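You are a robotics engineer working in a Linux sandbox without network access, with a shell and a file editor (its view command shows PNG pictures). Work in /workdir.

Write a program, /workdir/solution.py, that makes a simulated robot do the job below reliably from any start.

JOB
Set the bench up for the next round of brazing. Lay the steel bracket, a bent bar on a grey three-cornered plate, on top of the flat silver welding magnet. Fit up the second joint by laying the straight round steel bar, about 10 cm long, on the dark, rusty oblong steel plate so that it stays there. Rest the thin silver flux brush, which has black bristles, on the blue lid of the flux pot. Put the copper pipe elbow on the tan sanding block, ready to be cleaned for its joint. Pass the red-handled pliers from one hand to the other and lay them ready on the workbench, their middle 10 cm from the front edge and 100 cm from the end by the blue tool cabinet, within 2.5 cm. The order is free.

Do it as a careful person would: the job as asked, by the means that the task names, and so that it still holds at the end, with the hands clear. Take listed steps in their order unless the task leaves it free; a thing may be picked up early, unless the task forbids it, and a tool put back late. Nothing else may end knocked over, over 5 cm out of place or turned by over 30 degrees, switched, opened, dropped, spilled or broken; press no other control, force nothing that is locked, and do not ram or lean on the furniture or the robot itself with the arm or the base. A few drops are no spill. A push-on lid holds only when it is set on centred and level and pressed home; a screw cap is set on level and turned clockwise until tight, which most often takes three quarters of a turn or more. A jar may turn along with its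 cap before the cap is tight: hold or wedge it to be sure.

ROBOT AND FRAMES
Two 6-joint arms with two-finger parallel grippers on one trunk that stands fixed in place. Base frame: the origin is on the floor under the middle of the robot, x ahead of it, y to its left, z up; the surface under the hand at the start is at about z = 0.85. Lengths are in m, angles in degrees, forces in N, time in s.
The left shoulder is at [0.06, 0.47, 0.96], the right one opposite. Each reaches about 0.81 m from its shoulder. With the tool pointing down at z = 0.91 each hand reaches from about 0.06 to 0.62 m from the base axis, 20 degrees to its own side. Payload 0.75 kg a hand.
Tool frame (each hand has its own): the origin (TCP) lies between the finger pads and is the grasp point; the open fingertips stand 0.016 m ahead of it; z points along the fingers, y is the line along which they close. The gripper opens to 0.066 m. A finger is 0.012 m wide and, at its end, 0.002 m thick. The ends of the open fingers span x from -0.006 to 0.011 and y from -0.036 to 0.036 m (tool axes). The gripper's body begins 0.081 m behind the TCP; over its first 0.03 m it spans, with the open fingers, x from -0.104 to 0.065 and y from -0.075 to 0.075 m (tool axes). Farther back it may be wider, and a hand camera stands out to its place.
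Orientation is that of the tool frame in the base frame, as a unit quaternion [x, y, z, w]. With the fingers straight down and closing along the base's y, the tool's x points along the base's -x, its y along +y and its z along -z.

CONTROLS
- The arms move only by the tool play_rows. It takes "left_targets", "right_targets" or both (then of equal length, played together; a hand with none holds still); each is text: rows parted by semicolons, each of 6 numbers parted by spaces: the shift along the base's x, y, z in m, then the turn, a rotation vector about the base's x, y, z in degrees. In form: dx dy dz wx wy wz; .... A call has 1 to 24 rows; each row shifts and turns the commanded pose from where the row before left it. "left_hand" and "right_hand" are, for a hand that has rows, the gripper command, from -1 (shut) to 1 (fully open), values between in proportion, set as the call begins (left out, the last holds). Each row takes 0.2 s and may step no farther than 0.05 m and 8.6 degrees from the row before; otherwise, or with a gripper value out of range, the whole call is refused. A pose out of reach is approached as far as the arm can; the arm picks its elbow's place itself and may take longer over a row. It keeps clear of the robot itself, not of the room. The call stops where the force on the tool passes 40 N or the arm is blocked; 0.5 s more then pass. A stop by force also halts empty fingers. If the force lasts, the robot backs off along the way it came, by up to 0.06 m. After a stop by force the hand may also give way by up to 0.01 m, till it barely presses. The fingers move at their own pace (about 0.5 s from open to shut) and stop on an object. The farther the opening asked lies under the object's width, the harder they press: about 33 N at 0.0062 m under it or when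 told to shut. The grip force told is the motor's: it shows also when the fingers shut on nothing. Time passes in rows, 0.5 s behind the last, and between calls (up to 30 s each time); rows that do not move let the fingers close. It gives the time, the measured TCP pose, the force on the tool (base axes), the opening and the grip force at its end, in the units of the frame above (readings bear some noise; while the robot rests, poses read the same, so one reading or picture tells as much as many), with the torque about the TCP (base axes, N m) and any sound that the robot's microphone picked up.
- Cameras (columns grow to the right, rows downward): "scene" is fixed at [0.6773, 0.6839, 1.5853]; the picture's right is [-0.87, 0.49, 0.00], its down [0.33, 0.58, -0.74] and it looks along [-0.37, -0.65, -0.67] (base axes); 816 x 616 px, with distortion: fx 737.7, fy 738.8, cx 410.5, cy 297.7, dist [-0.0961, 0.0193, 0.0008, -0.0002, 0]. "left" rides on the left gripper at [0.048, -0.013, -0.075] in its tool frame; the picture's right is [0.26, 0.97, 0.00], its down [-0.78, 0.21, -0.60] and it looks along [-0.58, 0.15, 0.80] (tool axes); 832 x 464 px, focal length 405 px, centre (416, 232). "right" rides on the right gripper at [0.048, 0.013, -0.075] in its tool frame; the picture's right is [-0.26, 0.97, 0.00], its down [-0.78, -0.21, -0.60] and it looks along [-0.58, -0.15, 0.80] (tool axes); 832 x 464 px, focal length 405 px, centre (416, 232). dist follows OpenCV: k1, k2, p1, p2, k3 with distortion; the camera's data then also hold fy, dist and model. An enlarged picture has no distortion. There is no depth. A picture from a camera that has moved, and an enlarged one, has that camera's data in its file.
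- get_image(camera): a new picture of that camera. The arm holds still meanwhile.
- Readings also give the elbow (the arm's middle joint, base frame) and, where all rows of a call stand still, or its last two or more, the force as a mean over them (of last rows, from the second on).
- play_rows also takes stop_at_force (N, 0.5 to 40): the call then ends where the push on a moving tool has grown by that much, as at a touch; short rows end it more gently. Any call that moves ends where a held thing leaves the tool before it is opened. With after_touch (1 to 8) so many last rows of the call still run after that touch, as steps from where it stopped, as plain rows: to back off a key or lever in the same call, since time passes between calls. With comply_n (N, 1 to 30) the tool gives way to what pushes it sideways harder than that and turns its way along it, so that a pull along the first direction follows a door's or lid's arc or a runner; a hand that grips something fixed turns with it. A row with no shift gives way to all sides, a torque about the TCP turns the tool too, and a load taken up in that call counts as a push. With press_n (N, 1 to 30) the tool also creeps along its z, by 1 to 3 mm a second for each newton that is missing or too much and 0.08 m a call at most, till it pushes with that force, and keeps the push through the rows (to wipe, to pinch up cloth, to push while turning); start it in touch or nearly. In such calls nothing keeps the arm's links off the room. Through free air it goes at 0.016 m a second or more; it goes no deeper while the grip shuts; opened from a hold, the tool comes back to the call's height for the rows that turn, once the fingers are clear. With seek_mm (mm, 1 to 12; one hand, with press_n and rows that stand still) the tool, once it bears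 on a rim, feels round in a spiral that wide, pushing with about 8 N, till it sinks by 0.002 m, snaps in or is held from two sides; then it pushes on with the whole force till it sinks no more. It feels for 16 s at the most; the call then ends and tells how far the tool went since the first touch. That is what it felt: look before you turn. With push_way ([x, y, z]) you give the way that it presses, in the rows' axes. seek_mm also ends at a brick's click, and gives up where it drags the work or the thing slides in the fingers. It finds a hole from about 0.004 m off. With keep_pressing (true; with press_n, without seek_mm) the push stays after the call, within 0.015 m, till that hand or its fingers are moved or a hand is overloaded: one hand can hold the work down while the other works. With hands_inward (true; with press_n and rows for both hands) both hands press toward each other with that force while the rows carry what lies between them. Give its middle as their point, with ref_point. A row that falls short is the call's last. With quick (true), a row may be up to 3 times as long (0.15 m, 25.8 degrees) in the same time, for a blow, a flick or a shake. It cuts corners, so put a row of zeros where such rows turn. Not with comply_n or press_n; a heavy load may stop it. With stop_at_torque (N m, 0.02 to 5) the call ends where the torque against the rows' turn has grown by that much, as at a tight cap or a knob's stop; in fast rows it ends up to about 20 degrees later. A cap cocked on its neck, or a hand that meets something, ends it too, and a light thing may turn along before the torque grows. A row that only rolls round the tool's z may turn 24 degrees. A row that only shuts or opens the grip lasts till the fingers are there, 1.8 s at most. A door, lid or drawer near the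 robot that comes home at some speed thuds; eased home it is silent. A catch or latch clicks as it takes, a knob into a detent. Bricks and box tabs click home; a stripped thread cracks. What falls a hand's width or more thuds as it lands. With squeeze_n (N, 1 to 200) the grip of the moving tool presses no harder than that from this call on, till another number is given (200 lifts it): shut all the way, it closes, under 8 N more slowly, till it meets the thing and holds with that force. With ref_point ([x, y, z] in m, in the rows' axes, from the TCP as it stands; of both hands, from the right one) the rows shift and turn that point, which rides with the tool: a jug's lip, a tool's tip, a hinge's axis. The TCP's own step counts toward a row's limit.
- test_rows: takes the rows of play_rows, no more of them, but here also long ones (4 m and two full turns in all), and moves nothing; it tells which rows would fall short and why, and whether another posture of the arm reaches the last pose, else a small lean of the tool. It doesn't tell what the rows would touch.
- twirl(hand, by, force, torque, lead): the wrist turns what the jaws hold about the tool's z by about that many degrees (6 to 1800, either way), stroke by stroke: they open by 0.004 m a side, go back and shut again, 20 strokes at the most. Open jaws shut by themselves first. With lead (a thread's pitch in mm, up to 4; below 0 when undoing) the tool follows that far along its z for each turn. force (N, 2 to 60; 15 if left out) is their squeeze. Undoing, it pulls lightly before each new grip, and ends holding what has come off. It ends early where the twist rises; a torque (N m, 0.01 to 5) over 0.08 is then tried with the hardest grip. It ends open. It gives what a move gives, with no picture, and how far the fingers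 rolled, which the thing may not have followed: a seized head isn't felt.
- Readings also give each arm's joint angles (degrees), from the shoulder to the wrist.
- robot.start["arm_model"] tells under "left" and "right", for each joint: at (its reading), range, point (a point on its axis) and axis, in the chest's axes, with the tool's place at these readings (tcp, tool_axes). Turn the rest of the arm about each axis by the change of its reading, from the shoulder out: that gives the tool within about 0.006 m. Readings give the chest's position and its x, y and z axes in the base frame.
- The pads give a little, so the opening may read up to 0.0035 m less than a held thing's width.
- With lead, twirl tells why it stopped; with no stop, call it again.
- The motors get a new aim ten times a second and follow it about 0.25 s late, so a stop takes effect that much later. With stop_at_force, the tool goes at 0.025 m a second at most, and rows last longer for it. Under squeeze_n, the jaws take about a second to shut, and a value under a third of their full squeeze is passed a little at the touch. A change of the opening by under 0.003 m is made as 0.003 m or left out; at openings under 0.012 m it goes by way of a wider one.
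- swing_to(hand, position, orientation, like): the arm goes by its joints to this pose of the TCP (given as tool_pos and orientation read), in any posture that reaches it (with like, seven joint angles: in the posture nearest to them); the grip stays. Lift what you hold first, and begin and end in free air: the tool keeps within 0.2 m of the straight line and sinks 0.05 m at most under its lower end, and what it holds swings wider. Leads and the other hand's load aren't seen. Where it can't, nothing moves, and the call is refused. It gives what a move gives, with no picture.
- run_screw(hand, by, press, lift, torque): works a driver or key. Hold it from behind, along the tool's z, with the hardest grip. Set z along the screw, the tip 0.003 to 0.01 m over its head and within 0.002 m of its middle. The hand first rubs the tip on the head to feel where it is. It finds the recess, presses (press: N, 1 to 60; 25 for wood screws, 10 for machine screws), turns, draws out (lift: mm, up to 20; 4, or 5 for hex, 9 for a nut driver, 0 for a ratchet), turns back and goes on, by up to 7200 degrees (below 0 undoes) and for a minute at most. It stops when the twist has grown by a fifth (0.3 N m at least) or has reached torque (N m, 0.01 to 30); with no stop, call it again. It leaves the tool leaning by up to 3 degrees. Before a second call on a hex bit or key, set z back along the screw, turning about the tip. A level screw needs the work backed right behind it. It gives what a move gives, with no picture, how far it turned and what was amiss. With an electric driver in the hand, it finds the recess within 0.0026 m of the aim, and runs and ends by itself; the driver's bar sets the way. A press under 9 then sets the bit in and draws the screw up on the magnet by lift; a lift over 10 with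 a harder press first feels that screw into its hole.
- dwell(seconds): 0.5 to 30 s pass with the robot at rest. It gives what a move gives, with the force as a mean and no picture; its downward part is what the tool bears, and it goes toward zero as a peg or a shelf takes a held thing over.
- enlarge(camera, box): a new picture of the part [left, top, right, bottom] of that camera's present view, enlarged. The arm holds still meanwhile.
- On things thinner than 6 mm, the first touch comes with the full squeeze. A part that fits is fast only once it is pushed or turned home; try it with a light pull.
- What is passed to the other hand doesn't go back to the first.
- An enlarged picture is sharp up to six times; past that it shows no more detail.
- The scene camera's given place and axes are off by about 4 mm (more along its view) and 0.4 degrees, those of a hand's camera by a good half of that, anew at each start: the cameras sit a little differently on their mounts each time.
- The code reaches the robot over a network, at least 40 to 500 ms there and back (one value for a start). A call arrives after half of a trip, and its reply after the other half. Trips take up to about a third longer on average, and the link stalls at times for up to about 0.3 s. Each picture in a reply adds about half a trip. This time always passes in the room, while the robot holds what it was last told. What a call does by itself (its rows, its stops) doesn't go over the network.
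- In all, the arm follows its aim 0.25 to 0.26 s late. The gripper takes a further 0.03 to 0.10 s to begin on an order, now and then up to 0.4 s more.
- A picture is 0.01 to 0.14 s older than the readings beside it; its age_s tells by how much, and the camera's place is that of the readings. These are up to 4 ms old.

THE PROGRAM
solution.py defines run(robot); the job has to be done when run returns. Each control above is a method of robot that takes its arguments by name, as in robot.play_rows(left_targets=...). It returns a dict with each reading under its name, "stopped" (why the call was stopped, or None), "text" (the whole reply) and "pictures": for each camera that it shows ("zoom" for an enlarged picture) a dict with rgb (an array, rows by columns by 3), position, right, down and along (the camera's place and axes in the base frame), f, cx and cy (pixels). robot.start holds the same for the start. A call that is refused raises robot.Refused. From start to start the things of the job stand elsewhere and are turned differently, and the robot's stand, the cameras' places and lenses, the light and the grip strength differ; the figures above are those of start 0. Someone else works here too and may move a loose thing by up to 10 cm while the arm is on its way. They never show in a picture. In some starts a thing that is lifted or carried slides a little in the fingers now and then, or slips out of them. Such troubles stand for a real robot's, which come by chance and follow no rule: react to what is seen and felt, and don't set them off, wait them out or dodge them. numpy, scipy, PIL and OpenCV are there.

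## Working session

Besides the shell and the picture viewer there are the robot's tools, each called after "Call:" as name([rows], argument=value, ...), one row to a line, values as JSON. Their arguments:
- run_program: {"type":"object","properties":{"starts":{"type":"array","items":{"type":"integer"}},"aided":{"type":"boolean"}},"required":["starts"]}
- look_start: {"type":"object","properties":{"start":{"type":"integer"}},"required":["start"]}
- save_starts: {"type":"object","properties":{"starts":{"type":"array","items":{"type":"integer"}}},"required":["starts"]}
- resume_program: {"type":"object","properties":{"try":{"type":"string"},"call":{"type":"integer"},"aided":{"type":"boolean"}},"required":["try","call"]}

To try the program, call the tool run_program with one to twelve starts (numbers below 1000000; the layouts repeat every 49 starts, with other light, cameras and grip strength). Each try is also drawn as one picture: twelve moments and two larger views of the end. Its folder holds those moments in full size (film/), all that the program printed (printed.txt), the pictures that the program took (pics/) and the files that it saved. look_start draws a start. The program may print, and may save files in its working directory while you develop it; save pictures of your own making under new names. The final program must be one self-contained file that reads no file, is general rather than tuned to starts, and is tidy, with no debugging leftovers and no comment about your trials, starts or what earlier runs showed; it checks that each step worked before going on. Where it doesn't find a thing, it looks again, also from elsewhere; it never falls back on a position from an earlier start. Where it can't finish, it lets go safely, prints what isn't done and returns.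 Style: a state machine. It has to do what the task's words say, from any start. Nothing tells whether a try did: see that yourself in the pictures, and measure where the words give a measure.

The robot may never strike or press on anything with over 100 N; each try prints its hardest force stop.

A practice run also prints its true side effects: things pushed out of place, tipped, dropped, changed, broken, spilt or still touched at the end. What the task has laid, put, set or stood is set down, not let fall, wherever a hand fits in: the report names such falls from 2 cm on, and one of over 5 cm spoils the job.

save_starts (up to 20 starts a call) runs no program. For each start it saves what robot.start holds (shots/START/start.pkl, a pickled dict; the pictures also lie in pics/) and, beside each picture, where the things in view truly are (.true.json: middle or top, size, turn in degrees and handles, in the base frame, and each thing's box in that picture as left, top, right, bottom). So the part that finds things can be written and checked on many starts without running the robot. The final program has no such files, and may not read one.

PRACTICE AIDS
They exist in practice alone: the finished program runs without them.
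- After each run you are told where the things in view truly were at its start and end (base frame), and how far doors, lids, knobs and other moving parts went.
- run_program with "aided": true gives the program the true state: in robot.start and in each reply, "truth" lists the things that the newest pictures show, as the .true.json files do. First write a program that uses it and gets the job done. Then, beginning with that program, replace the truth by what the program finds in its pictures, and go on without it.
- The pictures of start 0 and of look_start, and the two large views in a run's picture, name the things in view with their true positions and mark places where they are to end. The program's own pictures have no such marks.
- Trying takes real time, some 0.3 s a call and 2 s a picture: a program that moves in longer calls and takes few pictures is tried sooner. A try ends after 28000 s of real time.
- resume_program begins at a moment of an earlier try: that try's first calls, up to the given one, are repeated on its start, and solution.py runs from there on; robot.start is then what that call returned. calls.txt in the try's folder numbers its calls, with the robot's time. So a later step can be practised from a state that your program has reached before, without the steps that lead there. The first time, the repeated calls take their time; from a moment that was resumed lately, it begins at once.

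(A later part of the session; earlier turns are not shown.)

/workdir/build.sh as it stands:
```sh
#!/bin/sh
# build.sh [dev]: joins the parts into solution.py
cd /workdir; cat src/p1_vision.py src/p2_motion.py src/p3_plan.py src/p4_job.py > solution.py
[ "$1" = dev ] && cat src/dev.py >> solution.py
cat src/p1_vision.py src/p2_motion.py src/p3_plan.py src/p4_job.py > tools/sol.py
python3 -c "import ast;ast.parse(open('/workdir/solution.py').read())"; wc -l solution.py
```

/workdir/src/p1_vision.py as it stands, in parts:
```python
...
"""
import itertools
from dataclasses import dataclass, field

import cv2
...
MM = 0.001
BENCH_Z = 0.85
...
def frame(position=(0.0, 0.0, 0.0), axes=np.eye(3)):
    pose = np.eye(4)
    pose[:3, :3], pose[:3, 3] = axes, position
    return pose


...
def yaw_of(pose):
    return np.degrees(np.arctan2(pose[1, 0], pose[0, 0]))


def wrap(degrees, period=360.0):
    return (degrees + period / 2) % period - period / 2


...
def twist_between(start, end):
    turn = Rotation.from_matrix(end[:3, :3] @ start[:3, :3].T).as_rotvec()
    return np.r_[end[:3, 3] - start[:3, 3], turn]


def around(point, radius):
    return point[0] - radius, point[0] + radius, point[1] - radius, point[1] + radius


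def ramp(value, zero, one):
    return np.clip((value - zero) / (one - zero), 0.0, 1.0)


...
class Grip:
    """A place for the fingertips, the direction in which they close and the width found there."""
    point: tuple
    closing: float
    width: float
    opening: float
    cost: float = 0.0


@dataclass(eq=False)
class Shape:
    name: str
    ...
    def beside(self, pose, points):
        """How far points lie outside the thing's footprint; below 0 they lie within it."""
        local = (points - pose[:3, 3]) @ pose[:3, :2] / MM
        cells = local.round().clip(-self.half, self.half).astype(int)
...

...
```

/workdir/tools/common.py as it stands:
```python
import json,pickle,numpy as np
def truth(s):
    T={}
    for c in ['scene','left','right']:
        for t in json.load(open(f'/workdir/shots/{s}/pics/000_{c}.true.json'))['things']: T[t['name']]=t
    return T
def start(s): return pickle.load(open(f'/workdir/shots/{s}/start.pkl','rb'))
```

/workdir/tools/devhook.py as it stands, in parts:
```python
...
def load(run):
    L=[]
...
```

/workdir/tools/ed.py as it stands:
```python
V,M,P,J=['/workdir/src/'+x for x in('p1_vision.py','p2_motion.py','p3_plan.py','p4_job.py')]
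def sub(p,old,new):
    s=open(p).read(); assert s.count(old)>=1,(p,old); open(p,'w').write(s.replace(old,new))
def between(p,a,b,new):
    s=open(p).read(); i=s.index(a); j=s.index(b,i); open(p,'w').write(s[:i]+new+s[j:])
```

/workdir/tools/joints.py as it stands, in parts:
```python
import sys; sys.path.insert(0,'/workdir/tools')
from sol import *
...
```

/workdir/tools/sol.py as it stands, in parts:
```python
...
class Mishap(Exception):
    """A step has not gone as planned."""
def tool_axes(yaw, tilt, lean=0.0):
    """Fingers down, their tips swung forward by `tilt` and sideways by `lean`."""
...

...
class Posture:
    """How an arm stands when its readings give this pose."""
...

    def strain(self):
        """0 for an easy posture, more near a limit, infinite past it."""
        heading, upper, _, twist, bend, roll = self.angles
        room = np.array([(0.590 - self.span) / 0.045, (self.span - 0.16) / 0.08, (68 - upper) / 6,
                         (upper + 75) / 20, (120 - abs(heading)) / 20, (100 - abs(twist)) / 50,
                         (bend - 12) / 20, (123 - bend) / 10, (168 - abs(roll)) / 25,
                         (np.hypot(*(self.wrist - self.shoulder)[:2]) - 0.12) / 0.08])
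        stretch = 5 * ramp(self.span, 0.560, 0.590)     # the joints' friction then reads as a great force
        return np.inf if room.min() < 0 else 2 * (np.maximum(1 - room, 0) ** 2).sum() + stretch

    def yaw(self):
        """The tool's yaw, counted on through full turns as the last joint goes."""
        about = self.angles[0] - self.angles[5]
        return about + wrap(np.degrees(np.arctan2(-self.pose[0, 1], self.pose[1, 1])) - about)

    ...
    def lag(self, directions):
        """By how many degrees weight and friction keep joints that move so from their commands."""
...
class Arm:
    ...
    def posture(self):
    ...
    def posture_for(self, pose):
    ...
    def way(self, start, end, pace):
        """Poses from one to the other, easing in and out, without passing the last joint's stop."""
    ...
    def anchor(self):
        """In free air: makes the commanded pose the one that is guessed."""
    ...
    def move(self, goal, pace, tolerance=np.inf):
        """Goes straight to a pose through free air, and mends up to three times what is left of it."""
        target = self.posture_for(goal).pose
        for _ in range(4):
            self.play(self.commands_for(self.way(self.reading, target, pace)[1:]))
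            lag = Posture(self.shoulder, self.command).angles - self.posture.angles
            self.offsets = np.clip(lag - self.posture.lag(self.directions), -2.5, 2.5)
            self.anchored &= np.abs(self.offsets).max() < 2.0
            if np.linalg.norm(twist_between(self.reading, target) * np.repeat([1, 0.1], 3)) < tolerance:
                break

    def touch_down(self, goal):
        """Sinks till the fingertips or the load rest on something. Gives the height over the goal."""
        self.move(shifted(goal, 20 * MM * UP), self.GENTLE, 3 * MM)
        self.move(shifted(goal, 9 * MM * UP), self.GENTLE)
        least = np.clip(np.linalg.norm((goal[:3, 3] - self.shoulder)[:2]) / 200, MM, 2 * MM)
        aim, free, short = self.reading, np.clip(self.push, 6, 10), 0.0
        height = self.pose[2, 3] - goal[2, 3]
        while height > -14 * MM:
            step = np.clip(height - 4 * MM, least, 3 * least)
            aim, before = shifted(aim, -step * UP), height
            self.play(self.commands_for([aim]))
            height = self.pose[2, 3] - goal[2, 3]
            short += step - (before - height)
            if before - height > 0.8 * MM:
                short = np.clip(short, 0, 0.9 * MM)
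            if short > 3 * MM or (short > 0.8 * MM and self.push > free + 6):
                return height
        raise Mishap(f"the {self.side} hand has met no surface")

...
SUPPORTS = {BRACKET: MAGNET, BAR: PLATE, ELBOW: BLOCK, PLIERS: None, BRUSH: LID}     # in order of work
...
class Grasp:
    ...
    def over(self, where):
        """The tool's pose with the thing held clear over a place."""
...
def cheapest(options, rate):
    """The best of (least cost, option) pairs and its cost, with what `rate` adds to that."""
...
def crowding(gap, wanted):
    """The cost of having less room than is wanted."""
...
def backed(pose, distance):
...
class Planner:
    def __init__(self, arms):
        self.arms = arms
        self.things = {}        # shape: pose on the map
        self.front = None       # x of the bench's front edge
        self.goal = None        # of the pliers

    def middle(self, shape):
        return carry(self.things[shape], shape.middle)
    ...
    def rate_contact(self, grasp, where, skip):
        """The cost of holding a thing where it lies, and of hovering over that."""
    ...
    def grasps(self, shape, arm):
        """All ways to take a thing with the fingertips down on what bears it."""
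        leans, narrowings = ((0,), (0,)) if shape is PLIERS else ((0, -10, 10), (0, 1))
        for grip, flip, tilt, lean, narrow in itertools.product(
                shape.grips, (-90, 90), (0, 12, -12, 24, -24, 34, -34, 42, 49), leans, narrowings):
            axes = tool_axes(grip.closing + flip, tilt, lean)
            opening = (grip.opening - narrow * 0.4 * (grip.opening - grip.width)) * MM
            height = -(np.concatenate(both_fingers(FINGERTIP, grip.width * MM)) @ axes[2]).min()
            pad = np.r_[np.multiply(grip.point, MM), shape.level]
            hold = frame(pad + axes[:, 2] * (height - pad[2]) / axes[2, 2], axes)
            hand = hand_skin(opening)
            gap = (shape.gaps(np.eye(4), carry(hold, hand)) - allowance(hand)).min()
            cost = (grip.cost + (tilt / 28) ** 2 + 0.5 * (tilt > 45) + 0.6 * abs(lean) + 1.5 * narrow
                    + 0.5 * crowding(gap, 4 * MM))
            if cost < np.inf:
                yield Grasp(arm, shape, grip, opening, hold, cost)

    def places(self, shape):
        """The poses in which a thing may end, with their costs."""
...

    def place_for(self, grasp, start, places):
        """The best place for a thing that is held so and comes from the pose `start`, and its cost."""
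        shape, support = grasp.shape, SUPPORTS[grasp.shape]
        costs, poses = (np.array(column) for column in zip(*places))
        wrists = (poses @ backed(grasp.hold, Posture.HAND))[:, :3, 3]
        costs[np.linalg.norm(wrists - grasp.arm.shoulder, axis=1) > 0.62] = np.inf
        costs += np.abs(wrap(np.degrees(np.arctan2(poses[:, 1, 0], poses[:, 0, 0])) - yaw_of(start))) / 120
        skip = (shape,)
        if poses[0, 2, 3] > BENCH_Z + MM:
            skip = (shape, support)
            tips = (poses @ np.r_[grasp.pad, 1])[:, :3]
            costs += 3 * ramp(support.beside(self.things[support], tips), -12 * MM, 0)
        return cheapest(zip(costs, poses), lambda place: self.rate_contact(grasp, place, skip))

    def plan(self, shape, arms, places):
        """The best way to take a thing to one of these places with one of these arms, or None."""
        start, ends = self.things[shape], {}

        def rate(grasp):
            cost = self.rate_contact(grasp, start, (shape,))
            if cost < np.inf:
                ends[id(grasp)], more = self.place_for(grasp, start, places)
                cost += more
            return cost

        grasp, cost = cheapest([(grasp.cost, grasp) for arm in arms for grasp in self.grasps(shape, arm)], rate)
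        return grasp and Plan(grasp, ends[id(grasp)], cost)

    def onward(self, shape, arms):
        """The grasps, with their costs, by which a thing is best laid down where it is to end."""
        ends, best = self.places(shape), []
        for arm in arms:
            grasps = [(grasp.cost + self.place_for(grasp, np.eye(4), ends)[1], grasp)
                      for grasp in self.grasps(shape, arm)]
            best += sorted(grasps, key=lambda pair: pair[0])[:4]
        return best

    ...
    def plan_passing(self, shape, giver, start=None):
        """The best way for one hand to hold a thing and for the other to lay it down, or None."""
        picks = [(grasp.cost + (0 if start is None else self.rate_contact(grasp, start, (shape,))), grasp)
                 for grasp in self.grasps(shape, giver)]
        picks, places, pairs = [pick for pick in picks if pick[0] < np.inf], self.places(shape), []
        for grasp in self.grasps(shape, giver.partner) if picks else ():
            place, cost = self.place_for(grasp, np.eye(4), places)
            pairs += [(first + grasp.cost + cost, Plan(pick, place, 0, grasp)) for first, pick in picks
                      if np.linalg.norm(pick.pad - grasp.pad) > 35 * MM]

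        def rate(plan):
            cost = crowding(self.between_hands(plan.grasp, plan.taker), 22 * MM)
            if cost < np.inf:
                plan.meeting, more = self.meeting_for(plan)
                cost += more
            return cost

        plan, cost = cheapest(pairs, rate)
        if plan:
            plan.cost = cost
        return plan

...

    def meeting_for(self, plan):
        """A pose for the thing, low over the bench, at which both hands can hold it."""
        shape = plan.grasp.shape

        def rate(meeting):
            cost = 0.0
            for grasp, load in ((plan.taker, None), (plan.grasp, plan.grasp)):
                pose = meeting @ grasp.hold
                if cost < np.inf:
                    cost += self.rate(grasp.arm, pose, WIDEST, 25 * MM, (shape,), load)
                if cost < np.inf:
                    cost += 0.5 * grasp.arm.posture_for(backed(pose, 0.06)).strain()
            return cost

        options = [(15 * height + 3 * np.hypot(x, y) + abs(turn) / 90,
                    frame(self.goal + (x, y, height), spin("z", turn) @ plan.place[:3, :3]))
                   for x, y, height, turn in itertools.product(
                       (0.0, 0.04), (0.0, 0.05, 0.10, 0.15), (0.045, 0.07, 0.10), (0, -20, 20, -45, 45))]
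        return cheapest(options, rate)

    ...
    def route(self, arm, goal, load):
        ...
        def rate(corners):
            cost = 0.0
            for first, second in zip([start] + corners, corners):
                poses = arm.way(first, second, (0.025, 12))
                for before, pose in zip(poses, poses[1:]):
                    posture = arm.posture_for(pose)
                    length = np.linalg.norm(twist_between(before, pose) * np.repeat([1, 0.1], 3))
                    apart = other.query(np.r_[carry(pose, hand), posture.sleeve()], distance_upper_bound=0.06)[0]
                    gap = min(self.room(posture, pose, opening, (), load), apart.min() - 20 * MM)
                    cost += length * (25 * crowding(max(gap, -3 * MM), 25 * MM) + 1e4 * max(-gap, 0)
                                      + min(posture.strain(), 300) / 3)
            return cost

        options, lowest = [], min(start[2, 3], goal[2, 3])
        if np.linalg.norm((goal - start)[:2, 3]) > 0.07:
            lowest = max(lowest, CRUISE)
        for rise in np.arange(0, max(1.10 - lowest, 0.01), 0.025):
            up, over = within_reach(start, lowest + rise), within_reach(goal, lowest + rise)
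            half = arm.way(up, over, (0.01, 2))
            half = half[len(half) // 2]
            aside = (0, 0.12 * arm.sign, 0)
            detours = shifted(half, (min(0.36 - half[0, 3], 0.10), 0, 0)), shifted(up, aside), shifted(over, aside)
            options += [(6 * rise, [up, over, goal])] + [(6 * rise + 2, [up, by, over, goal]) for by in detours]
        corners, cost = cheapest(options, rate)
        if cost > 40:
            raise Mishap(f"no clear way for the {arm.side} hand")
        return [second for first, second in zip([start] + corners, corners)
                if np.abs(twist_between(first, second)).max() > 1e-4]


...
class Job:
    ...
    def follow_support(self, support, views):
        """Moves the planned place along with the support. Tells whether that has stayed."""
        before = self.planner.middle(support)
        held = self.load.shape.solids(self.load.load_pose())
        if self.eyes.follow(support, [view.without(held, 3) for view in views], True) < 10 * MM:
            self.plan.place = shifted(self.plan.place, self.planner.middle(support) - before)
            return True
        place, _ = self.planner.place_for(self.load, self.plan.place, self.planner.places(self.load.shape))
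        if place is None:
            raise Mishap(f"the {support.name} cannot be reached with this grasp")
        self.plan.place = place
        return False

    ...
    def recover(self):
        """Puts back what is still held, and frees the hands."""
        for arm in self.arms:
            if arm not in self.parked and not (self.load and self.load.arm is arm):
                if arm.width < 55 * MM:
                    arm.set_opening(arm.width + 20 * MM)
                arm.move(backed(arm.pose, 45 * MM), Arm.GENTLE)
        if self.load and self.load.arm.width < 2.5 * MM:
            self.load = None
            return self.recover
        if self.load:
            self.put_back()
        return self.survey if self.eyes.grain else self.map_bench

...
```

```bash
cd /workdir && python3 - <<'EOF'
import sys; sys.path.insert(0,'tools')
from common import start
print(start(0)['arm_model']['right']['range'])
EOF
cat > /tmp/e12.py <<'EOF'
import sys; sys.path.insert(0,'/workdir/tools')
from ed import *
between(M,'''    def strain(self):''','''    def yaw(self):''','''    def leeway(self):
        """For each limit: 1 or more well clear of it, 0 as near as is planned, about -0.3 at it."""
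        heading, upper, _, twist, bend, roll = self.angles
        return np.array([(0.590 - self.span) / 0.045, (self.span - 0.16) / 0.08, (68 - upper) / 6,
                         (upper + 75) / 20, (120 - abs(heading)) / 20, (100 - abs(twist)) / 50,
                         (bend - 12) / 20, (123 - bend) / 10, (168 - abs(roll)) / 25,
                         (np.hypot(*(self.wrist - self.shoulder)[:2]) - 0.12) / 0.08])

    def strain(self, least=0.0):
        """0 for an easy posture, more near a limit, infinite with less than the least leeway."""
        leeway = self.leeway()
        stretch = 5 * ramp(self.span, 0.560, 0.590)     # the joints' friction then reads as a great force
        return np.inf if leeway.min() < least else 2 * (np.maximum(1 - leeway, 0) ** 2).sum() + stretch

''')
between(M,'''            lag = Posture(self.shoulder, self.command).angles - self.posture.angles
''','''    def touch_down(self''','''            lag = Posture(self.shoulder, self.command).angles - self.posture.angles
            self.offsets = np.clip(lag - self.posture.lag(self.directions), -2.5, 2.5)
            self.anchored &= np.abs(self.offsets).max() < 2.0
            left = distance_between(self.reading, target)
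            if left > 50 * MM:
                self.anchored = False
                self.anchor()
                raise Mishap(f"the {self.side} arm has fallen short")
            if left < tolerance:
                break

''')
sub(V,'''def around(point, radius):''','''def distance_between(start, end):
    """The length of a move, with a turn counted as the way of a point 0.1 m from its axis."""
    return np.linalg.norm(twist_between(start, end) * np.repeat([1, 0.1], 3))


def around(point, radius):''')
sub(P,'''                    length = np.linalg.norm(twist_between(before, pose) * np.repeat([1, 0.1], 3))
''','')
sub(P,'''                    cost += length * (25 * crowding(max(gap, -3 * MM), 25 * MM) + 1e4 * max(-gap, 0)
                                      + min(posture.strain(), 300) / 3)
''','''                    trouble = 25 * crowding(max(gap, -3 * MM), 25 * MM) + 1e4 * max(-gap, 0)
                    cost += distance_between(before, pose) * (trouble + min(2 * posture.strain(-0.2), 1200))
''')
sub(P,'''            half = half[len(half) // 2]
''','''            half = half[len(half) // 2]
            if not load:
                half = frame(half[:3, 3], tool_axes(Posture(arm.shoulder, half).yaw(), 0))
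''')
# carrying
between(P,'''    def place_for(self''','''    def plan(self''','''    def rate_carry(self, grasp, start, end):
        """The cost of the turn and the postures on the way of a thing from one pose to another."""
        arm = grasp.arm
        postures = [Posture(arm.shoulder, pose) for pose in arm.way(grasp.over(start), grasp.over(end), (0.10, 30))]
        turn = abs(postures[-1].yaw() - postures[0].yaw())
        return turn / 120 + max((posture.strain(-0.1) for posture in postures[1:-1]), default=0) / 10

    def place_for(self, grasp, places, start=None):
        """The best place for a thing that is held so and comes from the pose `start`, and its cost."""
        shape, support = grasp.shape, SUPPORTS[grasp.shape]
        costs, poses = (np.array(column) for column in zip(*places))
        wrists = (poses @ backed(grasp.hold, Posture.HAND))[:, :3, 3]
        costs[np.linalg.norm(wrists - grasp.arm.shoulder, axis=1) > 0.62] = np.inf
        skip = (shape,)
        if poses[0, 2, 3] > BENCH_Z + MM:
            skip = (shape, support)
            tips = (poses @ np.r_[grasp.pad, 1])[:, :3]
            costs += 3 * ramp(support.beside(self.things[support], tips), -12 * MM, 0)
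        turns = np.zeros(len(poses))
        if start is not None:
            turns = np.abs(wrap(np.degrees(np.arctan2(poses[:, 1, 0], poses[:, 0, 0])) - yaw_of(start))) / 120

        def rate(index):
            cost = self.rate_contact(grasp, poses[index], skip)
            if cost < np.inf and start is not None:
                cost += self.rate_carry(grasp, start, poses[index]) - turns[index]
            return cost

        best, cost = cheapest(zip(costs + turns, range(len(poses))), rate)
        return None if best is None else poses[best], cost

''')
sub(P,'self.place_for(grasp, start, places)','self.place_for(grasp, places, start)')
sub(P,'self.place_for(grasp, np.eye(4), ends)','self.place_for(grasp, ends)')
sub(P,'self.place_for(grasp, np.eye(4), places)','self.place_for(grasp, places)')
sub(J,'self.planner.place_for(self.load, self.plan.place, self.planner.places(self.load.shape))','self.planner.place_for(self.load, self.planner.places(self.load.shape), self.plan.place)')
sub(P,'''plan.meeting, more = self.meeting_for(plan)''','''plan.meeting, more = self.meeting_for(plan, start)''')
sub(P,'''    def meeting_for(self, plan):''','''    def meeting_for(self, plan, start):''')
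sub(P,'''                    cost += 0.5 * grasp.arm.posture_for(backed(pose, 0.06)).strain()
            return cost
''','''                    cost += 0.5 * grasp.arm.posture_for(backed(pose, 0.06)).strain()
            if cost < np.inf and start is not None:
                cost += 0.5 * (self.rate_carry(plan.grasp, start, meeting)
                               + self.rate_carry(plan.taker, meeting, plan.place))
            return cost
''')
# failures
sub(V,'import itertools\n','import itertools\nfrom collections import Counter\n')
sub(P,'''    cost: float

    @property
    def pad''','''    cost: float
    kind: tuple             # shared by grasps that are much alike

    @property
    def pad''')
sub(P,'''        self.goal = None        # of the pliers
''','''        self.goal = None        # of the pliers
        self.failures = Counter()       # by the kind of grasp
''')
sub(P,'''                    + 0.5 * crowding(gap, 4 * MM))
            if cost < np.inf:
                yield Grasp(arm, shape, grip, opening, hold, cost)''','''                    + 0.5 * crowding(gap, 4 * MM))
            kind = arm, shape, grip.point, flip, np.sign(tilt)
            if cost < np.inf:
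                yield Grasp(arm, shape, grip, opening, hold, cost + max(self.failures[kind] - 1, 0), kind)''')
sub(J,'''        """Puts back what is still held, and frees the hands."""
''','''        """Puts back what is still held, and frees the hands."""
        if self.plan:
            self.planner.failures.update(grasp.kind for grasp in (self.plan.grasp, self.plan.taker) if grasp)
            self.plan = None
''')
EOF
python3 /tmp/e12.py; ./build.sh dev
```

```text
[[-175.0, 175.0], [-104.0, 70.0], [0.0, 0.0], [2.0, 178.0], [-175.0, 175.0], [-105.0, 126.0], [-175.0, 175.0]]
1853 solution.py
```

```bash
cd /workdir && ls && wc -l src/*.py solution.py && ls runs | tail -12 && cat build.sh
```

```text
build.sh
cache
maps
pics
runs
shots
solution.py
src
start0
tools
view
     9 src/dev.py
    52 src/exp_grips.py
   621 src/p1_vision.py
   398 src/p2_motion.py
   347 src/p3_plan.py
   478 src/p4_job.py
  1853 solution.py
  3758 total
018_start30
018_start32
019_start15
019_start16
019_start19
019_start21
019_start24
019_start25
019_start29
019_start30
019_start31
019_start32
#!/bin/sh
# build.sh [dev]: joins the parts into solution.py
cd /workdir; cat src/p1_vision.py src/p2_motion.py src/p3_plan.py src/p4_job.py > solution.py
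[ "$1" = dev ] && cat src/dev.py >> solution.py
cat src/p1_vision.py src/p2_motion.py src/p3_plan.py src/p4_job.py > tools/sol.py
python3 -c "import ast;ast.parse(open('/workdir/solution.py').read())"; wc -l solution.py
```

```bash
cd /workdir && cat src/p2_motion.py
```

```text
# ---------------------------------------------------------------------------------------------
# The hand, in mm in the tool frame.

class Mishap(Exception):
    """A step has not gone as planned."""


def tool_axes(yaw, tilt, lean=0.0):
    """Fingers down, their tips swung forward by `tilt` and sideways by `lean`."""
    return Rotation.from_euler("ZXY", (yaw, lean, 180 - tilt), degrees=True).as_matrix()


def prism(*sections):
    """The corners of a body between two sections (x from, x to, y from, y to, z)."""
    return np.array([[[(x, y, z) for y in (y0, y1)] for x in (x0, x1)]
                     for x0, x1, y0, y1, z in sections], float) * MM


def box(x0, x1, y0, y1, z0, z1):
    return prism((x0, x1, y0, y1, z0), (x0, x1, y0, y1, z1))


def skin(corners, spacing):
    """Points all over a prism's faces."""
    blends = []
    for axis in range(3):
        length = np.linalg.norm(np.diff(corners, axis=axis), axis=-1).max()
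        shares = np.linspace(0, 1, int(np.ceil(length / spacing)) + 1)
        blends.append(np.c_[1 - shares, shares])
    points = np.einsum("ai,bj,ck,ijkx->abcx", *blends, corners)
    outer = np.ones(points.shape[:3], bool)
    outer[1:-1, 1:-1, 1:-1] = False
    return points[outer]


FINGER = [prism((-4, 9, 0, 2.5, 16), (-11, 15, 1, 10, -4)),
          prism((-11, 15, 1, 10, -4), (-27, 29, 3, 27, -50)),
          prism((-27, 29, 3, 27, -50), (-22, 22, 3, 27, -76))]
BODY = [box(-30, 30, -77, 77, -75, -110), box(38, 65, -26, 26, -70, -100), box(-32, 32, -32, 32, -110, -235),
        box(-112, -55, -26, 26, -88, -142), box(-55, -30, -15, 15, -112, -140)]
FINGER_SKIN = np.concatenate([skin(part, spacing * MM) for part, spacing in zip(FINGER, (5, 10, 14))])
BODY_SKIN = np.concatenate([skin(part, 15 * MM) for part in BODY])
FINGERTIP = FINGER[0][0].reshape(-1, 3)
WIDEST = 66 * MM


def both_fingers(points, opening):
    points = points.reshape(-1, 3) + (0, opening / 2, 0)
    return [points, points * (1, -1, 1)]


def hand_skin(opening):
    return np.concatenate(both_fingers(FINGER_SKIN, opening) + [BODY_SKIN])


def allowance(points):
    """How far points of the hand may lie from where they are thought to be."""
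    return 1.5 * MM + 0.03 * np.linalg.norm(points, axis=1)


# ---------------------------------------------------------------------------------------------
# The arms.

class Posture:
    """How an arm stands when its readings give this pose."""

    UPPER, FORE, HAND, CRANK = 0.306, 0.300, 0.200, 11.3
    FRICTION = np.array([0.17, 0.42, 0.50, 0.30, 0.33, 0.15])               # degrees
    FRICTION_PER_TORQUE = np.array([0.0, 0.09, 0.0, 0.0, 0.0, 0.0])         # degrees per N m
    SAG = np.array([0.0, 0.175, 0.07, 0.3, 0.3, 0.0])

    def __init__(self, shoulder, pose):
        self.shoulder, self.pose = shoulder, pose
        self.wrist = pose[:3, 3] - self.HAND * pose[:3, 2]
        x, y, z = self.wrist - shoulder
        self.heading, self.span = np.arctan2(y, x), np.sqrt(x * x + y * y + z * z)
        pitch, excess = np.arctan2(np.hypot(x, y), z), self.UPPER ** 2 - self.FORE ** 2
        upper = pitch - np.arccos(np.clip((self.span ** 2 + excess) / (2 * self.UPPER * self.span), -1, 1))
        fore = pitch + np.arccos(np.clip((self.span ** 2 - excess) / (2 * self.FORE * self.span), -1, 1))
        ahead = np.array([np.cos(self.heading), np.sin(self.heading), 0.0])
        self.elbow = shoulder + self.UPPER * (np.sin(upper) * ahead + np.cos(upper) * UP)
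        self.links = np.array([np.cos(fore) * ahead - np.sin(fore) * UP, (-ahead[1], ahead[0], 0.0),
                               np.sin(fore) * ahead + np.cos(fore) * UP])
        local = self.links @ pose[:3, :3]
        self.angles = np.degrees([self.heading, upper, fore - upper, np.arctan2(local[1, 2], local[0, 2]),
                                  np.arccos(np.clip(local[2, 2], -1, 1)),
                                  np.arctan2(local[2, 1], -local[2, 0])]) + (0, -self.CRANK, self.CRANK, 0, 0, 0)

    @classmethod
    def tool_pose(cls, shoulder, angles):
        heading, upper, elbow, twist, bend, roll = angles
        wrist = shoulder + spin("z", heading) @ (cls.UPPER * spin("y", upper + cls.CRANK)[:, 2]
                                                 + cls.FORE * spin("y", upper + elbow)[:, 2])
        axes = spin("ZY", (heading, upper + elbow)) @ spin("ZYZ", (twist, bend, roll))
        return frame(wrist + cls.HAND * axes[:, 2], axes)

    def leeway(self):
        """For each limit: 1 or more well clear of it, 0 as near as is planned, about -0.3 at it."""
        heading, upper, _, twist, bend, roll = self.angles
        return np.array([(0.590 - self.span) / 0.045, (self.span - 0.16) / 0.08, (68 - upper) / 6,
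                         (upper + 75) / 20, (120 - abs(heading)) / 20, (100 - abs(twist)) / 50,
                         (bend - 12) / 20, (123 - bend) / 10, (168 - abs(roll)) / 25,
                         (np.hypot(*(self.wrist - self.shoulder)[:2]) - 0.12) / 0.08])

    def strain(self, least=0.0):
        """0 for an easy posture, more near a limit, infinite with less than the least leeway."""
        leeway = self.leeway()
        stretch = 5 * ramp(self.span, 0.560, 0.590)     # the joints' friction then reads as a great force
        return np.inf if leeway.min() < least else 2 * (np.maximum(1 - leeway, 0) ** 2).sum() + stretch

    def yaw(self):
        """The tool's yaw, counted on through full turns as the last joint goes."""
        about = self.angles[0] - self.angles[5]
        return about + wrap(np.degrees(np.arctan2(-self.pose[0, 1], self.pose[1, 1])) - about)

    def bones(self):
        """Points along the middle of the upper arm and the forearm."""
        return np.r_[np.linspace(self.shoulder, self.elbow, 8), np.linspace(self.elbow, self.wrist, 10)]

    def sleeve(self):
        """Points all round the upper arm and the forearm."""
        ring = 0.045 * np.r_[np.eye(3), -np.eye(3)]
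        return (self.bones()[:, None] + ring).reshape(-1, 3)

    def joints(self):
        """The joints' axes, and a point on each."""
        twist = np.radians(self.angles[3])
        bend_axis = np.cos(twist) * self.links[1] - np.sin(twist) * self.links[0]
        return (np.array([UP, self.links[1], self.links[1], self.links[2], bend_axis, self.pose[:3, 2]]),
                np.array([self.shoulder, self.shoulder, self.elbow] + [self.wrist] * 3))

    def jacobian(self):
        axes, pivots = self.joints()
        return np.c_[np.cross(axes, self.pose[:3, 3] - pivots), axes].T

    def lag(self, directions):
        """By how many degrees weight and friction keep joints that move so from their commands."""
        axes, pivots = self.joints()
        middles = (self.shoulder + self.elbow) / 2, (self.elbow + self.wrist) / 2, (self.wrist + self.pose[:3, 3]) / 2
        torques = sum(np.cross(middle - pivots, -weight * UP) * (np.arange(6) < borne)[:, None]
                      for middle, weight, borne in zip(middles, (7.8, 7.8, 9.8), (2, 3, 6)))
        torques = (torques * axes).sum(1)
        return directions * (self.FRICTION + self.FRICTION_PER_TORQUE * np.abs(torques)) - self.SAG * torques


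def spot_jacobian(camera, spots, pivot):
    """How spots seen on the bench move with a twist of the camera about a pivot."""
    rays = spots - camera
    moves = np.concatenate([np.tile(np.eye(3), (len(spots), 1, 1)),
                            np.cross(np.eye(3), (spots - pivot)[:, None])], 1)
    moves -= moves[..., 2:] * (rays / rays[:, 2:])[:, None]
    return moves[..., :2].transpose(0, 2, 1).reshape(-1, 6)


class Calibration:
    """A Kalman filter for how far the hands are from their readings, and the map from the room.

    The unknowns are in units of their usual sizes: six for the fixed camera and, for each arm,
    offsets and sags of the joints, a twist of the hand, one of its camera and a passing rest.
    """

    DEGREE = np.radians(1.0)
    SCENE = np.repeat([5 * MM, 0.4 * DEGREE], 3)
    HAND = np.repeat([8 * MM, 0.5 * DEGREE], 3)
    MOUNT = np.repeat([1.5 * MM, 0.25 * DEGREE], 3)
    REST = np.repeat([1.0 * MM, 0.3 * DEGREE], 3)
    NOISE = np.repeat([0.7 * MM, 0.3 * DEGREE], 3)
    PER_ARM = 27

    def __init__(self, scene_position):
        self.scene_position = scene_position
        self.values = np.zeros(6 + 2 * self.PER_ARM)
        self.spread = np.eye(len(self.values))
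        self.last = {}

    def map_error(self, spots):
        return -spot_jacobian(self.scene_position, spots, self.scene_position) * self.SCENE

    def on_map(self, spot):
        """Where a spot on the bench lies on the map."""
        return spot + np.r_[self.map_error(spot[None]) @ self.values[:6], 0]

    def kept(self, arm, posture):
        """The share of the passing rest that holds at this posture."""
        change = posture.angles - self.last.get(arm, np.inf)
        return np.exp(-0.5 * (change ** 2).sum() / 25 ** 2)

    def effects(self, arm, posture, camera):
        """The twist of the tool, or of the tool as its camera tells it, for each unknown."""
        tool, jacobian = posture.pose[:3, 3], posture.jacobian()
        axes = np.kron(np.eye(2), posture.pose[:3, :3])
        spots = np.r_[tool[:2], BENCH_Z] + 0.06 * STAR
        above = np.r_[tool[:2], max(tool[2], BENCH_Z) + 0.08]
        effects = np.zeros((6, len(self.values)))
        effects[:, :6] = np.linalg.lstsq(spot_jacobian(above, spots, tool), self.map_error(spots), None)[0]
        sagging = jacobian[:, [1, 2, 4]]
        effects[:, self.own(arm)] = np.c_[
            jacobian * 2 * self.DEGREE, sagging * sagging[2] * 2 * self.DEGREE, axes * self.HAND,
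            axes * self.MOUNT * camera, np.diag(self.REST) * self.kept(arm, posture)]
        return effects

    def own(self, arm):
        first = 6 + self.PER_ARM * (arm.side == "right")
        return slice(first, first + self.PER_ARM)

    def error(self, arm, posture, camera=False, mapped=True):
        first = 0 if mapped else 6
        return self.effects(arm, posture, camera)[:, first:] @ self.values[first:]

    def doubt(self, arm, posture):
        """By how many degrees the camera may be turned from where it is expected."""
        effects = self.effects(arm, posture, True)[3:]
        return 2.5 * np.degrees(np.sqrt(np.diag(effects @ self.spread @ effects.T).max()))

    def learn(self, arm, camera, fix):
        """Takes in how a fix differs from the camera's pose as read, unless it is far out."""
        posture = arm.posture
        twist = twist_between(posture.pose, fix.view.pose @ np.linalg.inv(camera) @ posture.pose)
        lever = np.eye(6)
        lever[:3, 3:] = np.cross(np.eye(3), posture.pose[:3, 3] - camera[:3, 3]).T
        noise = lever @ fix.spread @ lever.T + np.diag(self.NOISE ** 2)
        kept, stop = np.ones(len(self.values)), self.own(arm).stop
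        kept[stop - 6:stop] = self.kept(arm, posture)
        self.values *= kept
        self.spread = self.spread * np.outer(kept, kept) + np.diag(1 - kept ** 2)
        self.last[arm] = posture.angles
        effects = self.effects(arm, posture, True)
        surprise = twist - effects @ self.values
        weight = np.linalg.inv(effects @ self.spread @ effects.T + noise)
        if surprise @ weight @ surprise > 120:
            return False
        gain = self.spread @ effects.T @ weight
        self.values += gain @ surprise
        self.spread -= gain @ effects @ self.spread
        return True


class Arm:
    """One arm. Its poses are given on the map; only `reading` is as the robot reports it."""

    BRISK, CAREFUL, GENTLE = (0.040, 8.0), (0.022, 6.0), (0.006, 3.0)      # m and degrees a row
    PLAY = np.array([0.08, 0.08, 0.12, 0.25, 0.25, 0.25])                  # no joint turns back for less

    def __init__(self, robot, side, readings, calibration):
        self.robot, self.side, self.readings, self.calibration = robot, side, readings, calibration
        self.shoulder = np.add(readings["chest position"], readings["arm_model"][side]["point"][1])
        self.sign, self.partner = np.sign(self.shoulder[1]), None
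        camera = View.of(readings["pictures"][side], 1.0)
        self.camera = camera.at(np.linalg.inv(self.reading) @ camera.pose)      # in the tool frame
        self.forget_command()

    @property
    def reading(self):
        axes = Rotation.from_quat(self.readings[f"{self.side}_orientation"]).as_matrix()
        return frame(self.readings[f"{self.side}_tool_pos"], axes)

    @property
    def posture(self):
        return Posture(self.shoulder, self.reading)

    @property
    def pose(self):
        return nudged(self.reading, self.calibration.error(self, self.posture))

    @property
    def width(self):
        return self.readings[f"{self.side}_width"]

    @property
    def push(self):
        """The upward force on the tool, with the joints' friction."""
        return self.readings[f"{self.side}_contact_force"][2]

    def posture_for(self, pose):
        posture = Posture(self.shoulder, pose)
        for _ in range(2):
            posture = Posture(self.shoulder, nudged(pose, -self.calibration.error(self, posture)))
        return posture

    def way(self, start, end, pace):
        """Poses from one to the other, easing in and out, without passing the last joint's stop."""
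        yaws = [Posture(self.shoulder, pose).yaw() for pose in (start, end)]
        first, last = (spin("z", -yaw) @ pose[:3, :3] for yaw, pose in zip(yaws, (start, end)))
        bend = Rotation.from_matrix(last @ first.T).as_rotvec()
        shift, turn = end[:3, 3] - start[:3, 3], yaws[1] - yaws[0]
        rows = max(np.linalg.norm(shift) / pace[0], np.linalg.norm(np.degrees(bend) + turn * UP) / pace[1])
        shares = np.r_[0, 0.4, np.ones(int(rows)), 0.6].cumsum() if rows > 1 else np.arange(2.0)
        return [frame(start[:3, 3] + share * shift,
                      spin("z", yaws[0] + share * turn) @ Rotation.from_rotvec(share * bend).as_matrix() @ first)
                for share in shares / shares[-1]]

    def play(self, commands, **more):
        """Takes the commanded pose through these poses, in rows that are short enough."""
        rows = []
        for command in commands:
            row = twist_between(self.command, command) * np.repeat([1, np.degrees(1)], 3)
            count = 1 + int(max(np.linalg.norm(row[:3]) / 0.049, np.linalg.norm(row[3:]) / 8.5))
            rows += [" ".join(f"{value:.5f}" for value in row / count)] * count
            self.command = command
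        for first in range(0, len(rows), 24):
            targets = {f"{self.side}_targets": ";".join(rows[first:first + 24])}
            self.readings.update(self.robot.play_rows(**targets, **more))
            if self.readings["stopped"]:
                self.forget_command()
                self.partner.forget_command()
                raise Mishap(f"the {self.side} arm stopped: {self.readings['stopped']}")

    def forget_command(self):
        """Takes a guess for the commanded pose."""
        self.directions, self.offsets, self.anchored = np.zeros(6), np.zeros(6), False
        self.command = Posture.tool_pose(self.shoulder, self.posture.angles + self.posture.lag(0))

    def anchor(self):
        """In free air: makes the commanded pose the one that is guessed."""
        if not self.anchored:
            self.forget_command()
            self.readings.update(self.robot.swing_to(
                hand=self.side, position=self.command[:3, 3].tolist(), like=self.readings[f"{self.side}_joint angles"],
                orientation=Rotation.from_matrix(self.command[:3, :3]).as_quat().tolist()))
            self.anchored = True

    def commands_for(self, poses):
        """What leads the readings through these poses: each joint is commanded ahead by its lag."""
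        angles, commands = self.posture.angles, []
        for pose in poses:
            posture = Posture(self.shoulder, pose)
            change = posture.angles - angles
            directions = np.where(np.abs(change) > self.PLAY, np.sign(change), self.directions)
            if not commands and (directions != self.directions).any():
                commands.append(angles + self.posture.lag(directions))
            angles = np.where(change * directions > 0, posture.angles, angles)
            self.directions = directions
            commands.append(angles + posture.lag(directions))
        return [Posture.tool_pose(self.shoulder, command + self.offsets) for command in commands]

    def move(self, goal, pace, tolerance=np.inf):
        """Goes straight to a pose through free air, and mends up to three times what is left of it."""
        target = self.posture_for(goal).pose
        for _ in range(4):
            self.play(self.commands_for(self.way(self.reading, target, pace)[1:]))
            lag = Posture(self.shoulder, self.command).angles - self.posture.angles
            self.offsets = np.clip(lag - self.posture.lag(self.directions), -2.5, 2.5)
            self.anchored &= np.abs(self.offsets).max() < 2.0
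            left = distance_between(self.reading, target)
            if left > 50 * MM:
                self.anchored = False
                self.anchor()
                raise Mishap(f"the {self.side} arm has fallen short")
            if left < tolerance:
                break

    def touch_down(self, goal):
        """Sinks till the fingertips or the load rest on something. Gives the height over the goal."""
        self.move(shifted(goal, 20 * MM * UP), self.GENTLE, 3 * MM)
        self.move(shifted(goal, 9 * MM * UP), self.GENTLE)
        least = np.clip(np.linalg.norm((goal[:3, 3] - self.shoulder)[:2]) / 200, MM, 2 * MM)
        aim, free, short = self.reading, np.clip(self.push, 6, 10), 0.0
        height = self.pose[2, 3] - goal[2, 3]
        while height > -14 * MM:
            step = np.clip(height - 4 * MM, least, 3 * least)
            aim, before = shifted(aim, -step * UP), height
            self.play(self.commands_for([aim]))
            height = self.pose[2, 3] - goal[2, 3]
            short += step - (before - height)
            if before - height > 0.8 * MM:
                short = np.clip(short, 0, 0.9 * MM)
            if short > 3 * MM or (short > 0.8 * MM and self.push > free + 6):
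                return height
        raise Mishap(f"the {self.side} hand has met no surface")

    def relax(self):
        """Takes most of the push off what the hand rests on, without lifting it."""
        posture = self.posture
        self.play([Posture.tool_pose(self.shoulder, posture.angles + posture.lag(-0.4 * self.directions) + self.offsets)])

    def ease_off(self):
        """Raises the command bit by bit, till the hand just leaves what it presses on."""
        height = self.reading[2, 3]
        command = self.commands_for([shifted(self.reading, 4 * MM * UP)])[-1]
        for short in np.arange(7, -8, -1.5) * MM:
            self.play([shifted(command, -short * UP)])
            if self.reading[2, 3] > height + 0.4 * MM:
                break

    def set_opening(self, opening):
        self.play([self.command] * 3, **{f"{self.side}_hand": float(np.clip(2 * opening / WIDEST - 1, -1, 1))})

    def solids(self, fingers_only=False):
        """Convex sets of points that cover the arm as it stands."""
        pose, posture = self.pose, self.posture
        solids = [carry(pose, points) for part in FINGER for points in both_fingers(part, self.width)]
        if not fingers_only:
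            cube = box(-45, 45, -45, 45, -45, 45).reshape(-1, 3)
            solids += [carry(pose, part.reshape(-1, 3)) for part in BODY]
            solids += [np.r_[cube + posture.elbow, cube + end] for end in (posture.shoulder, posture.wrist)]
        return solids
```

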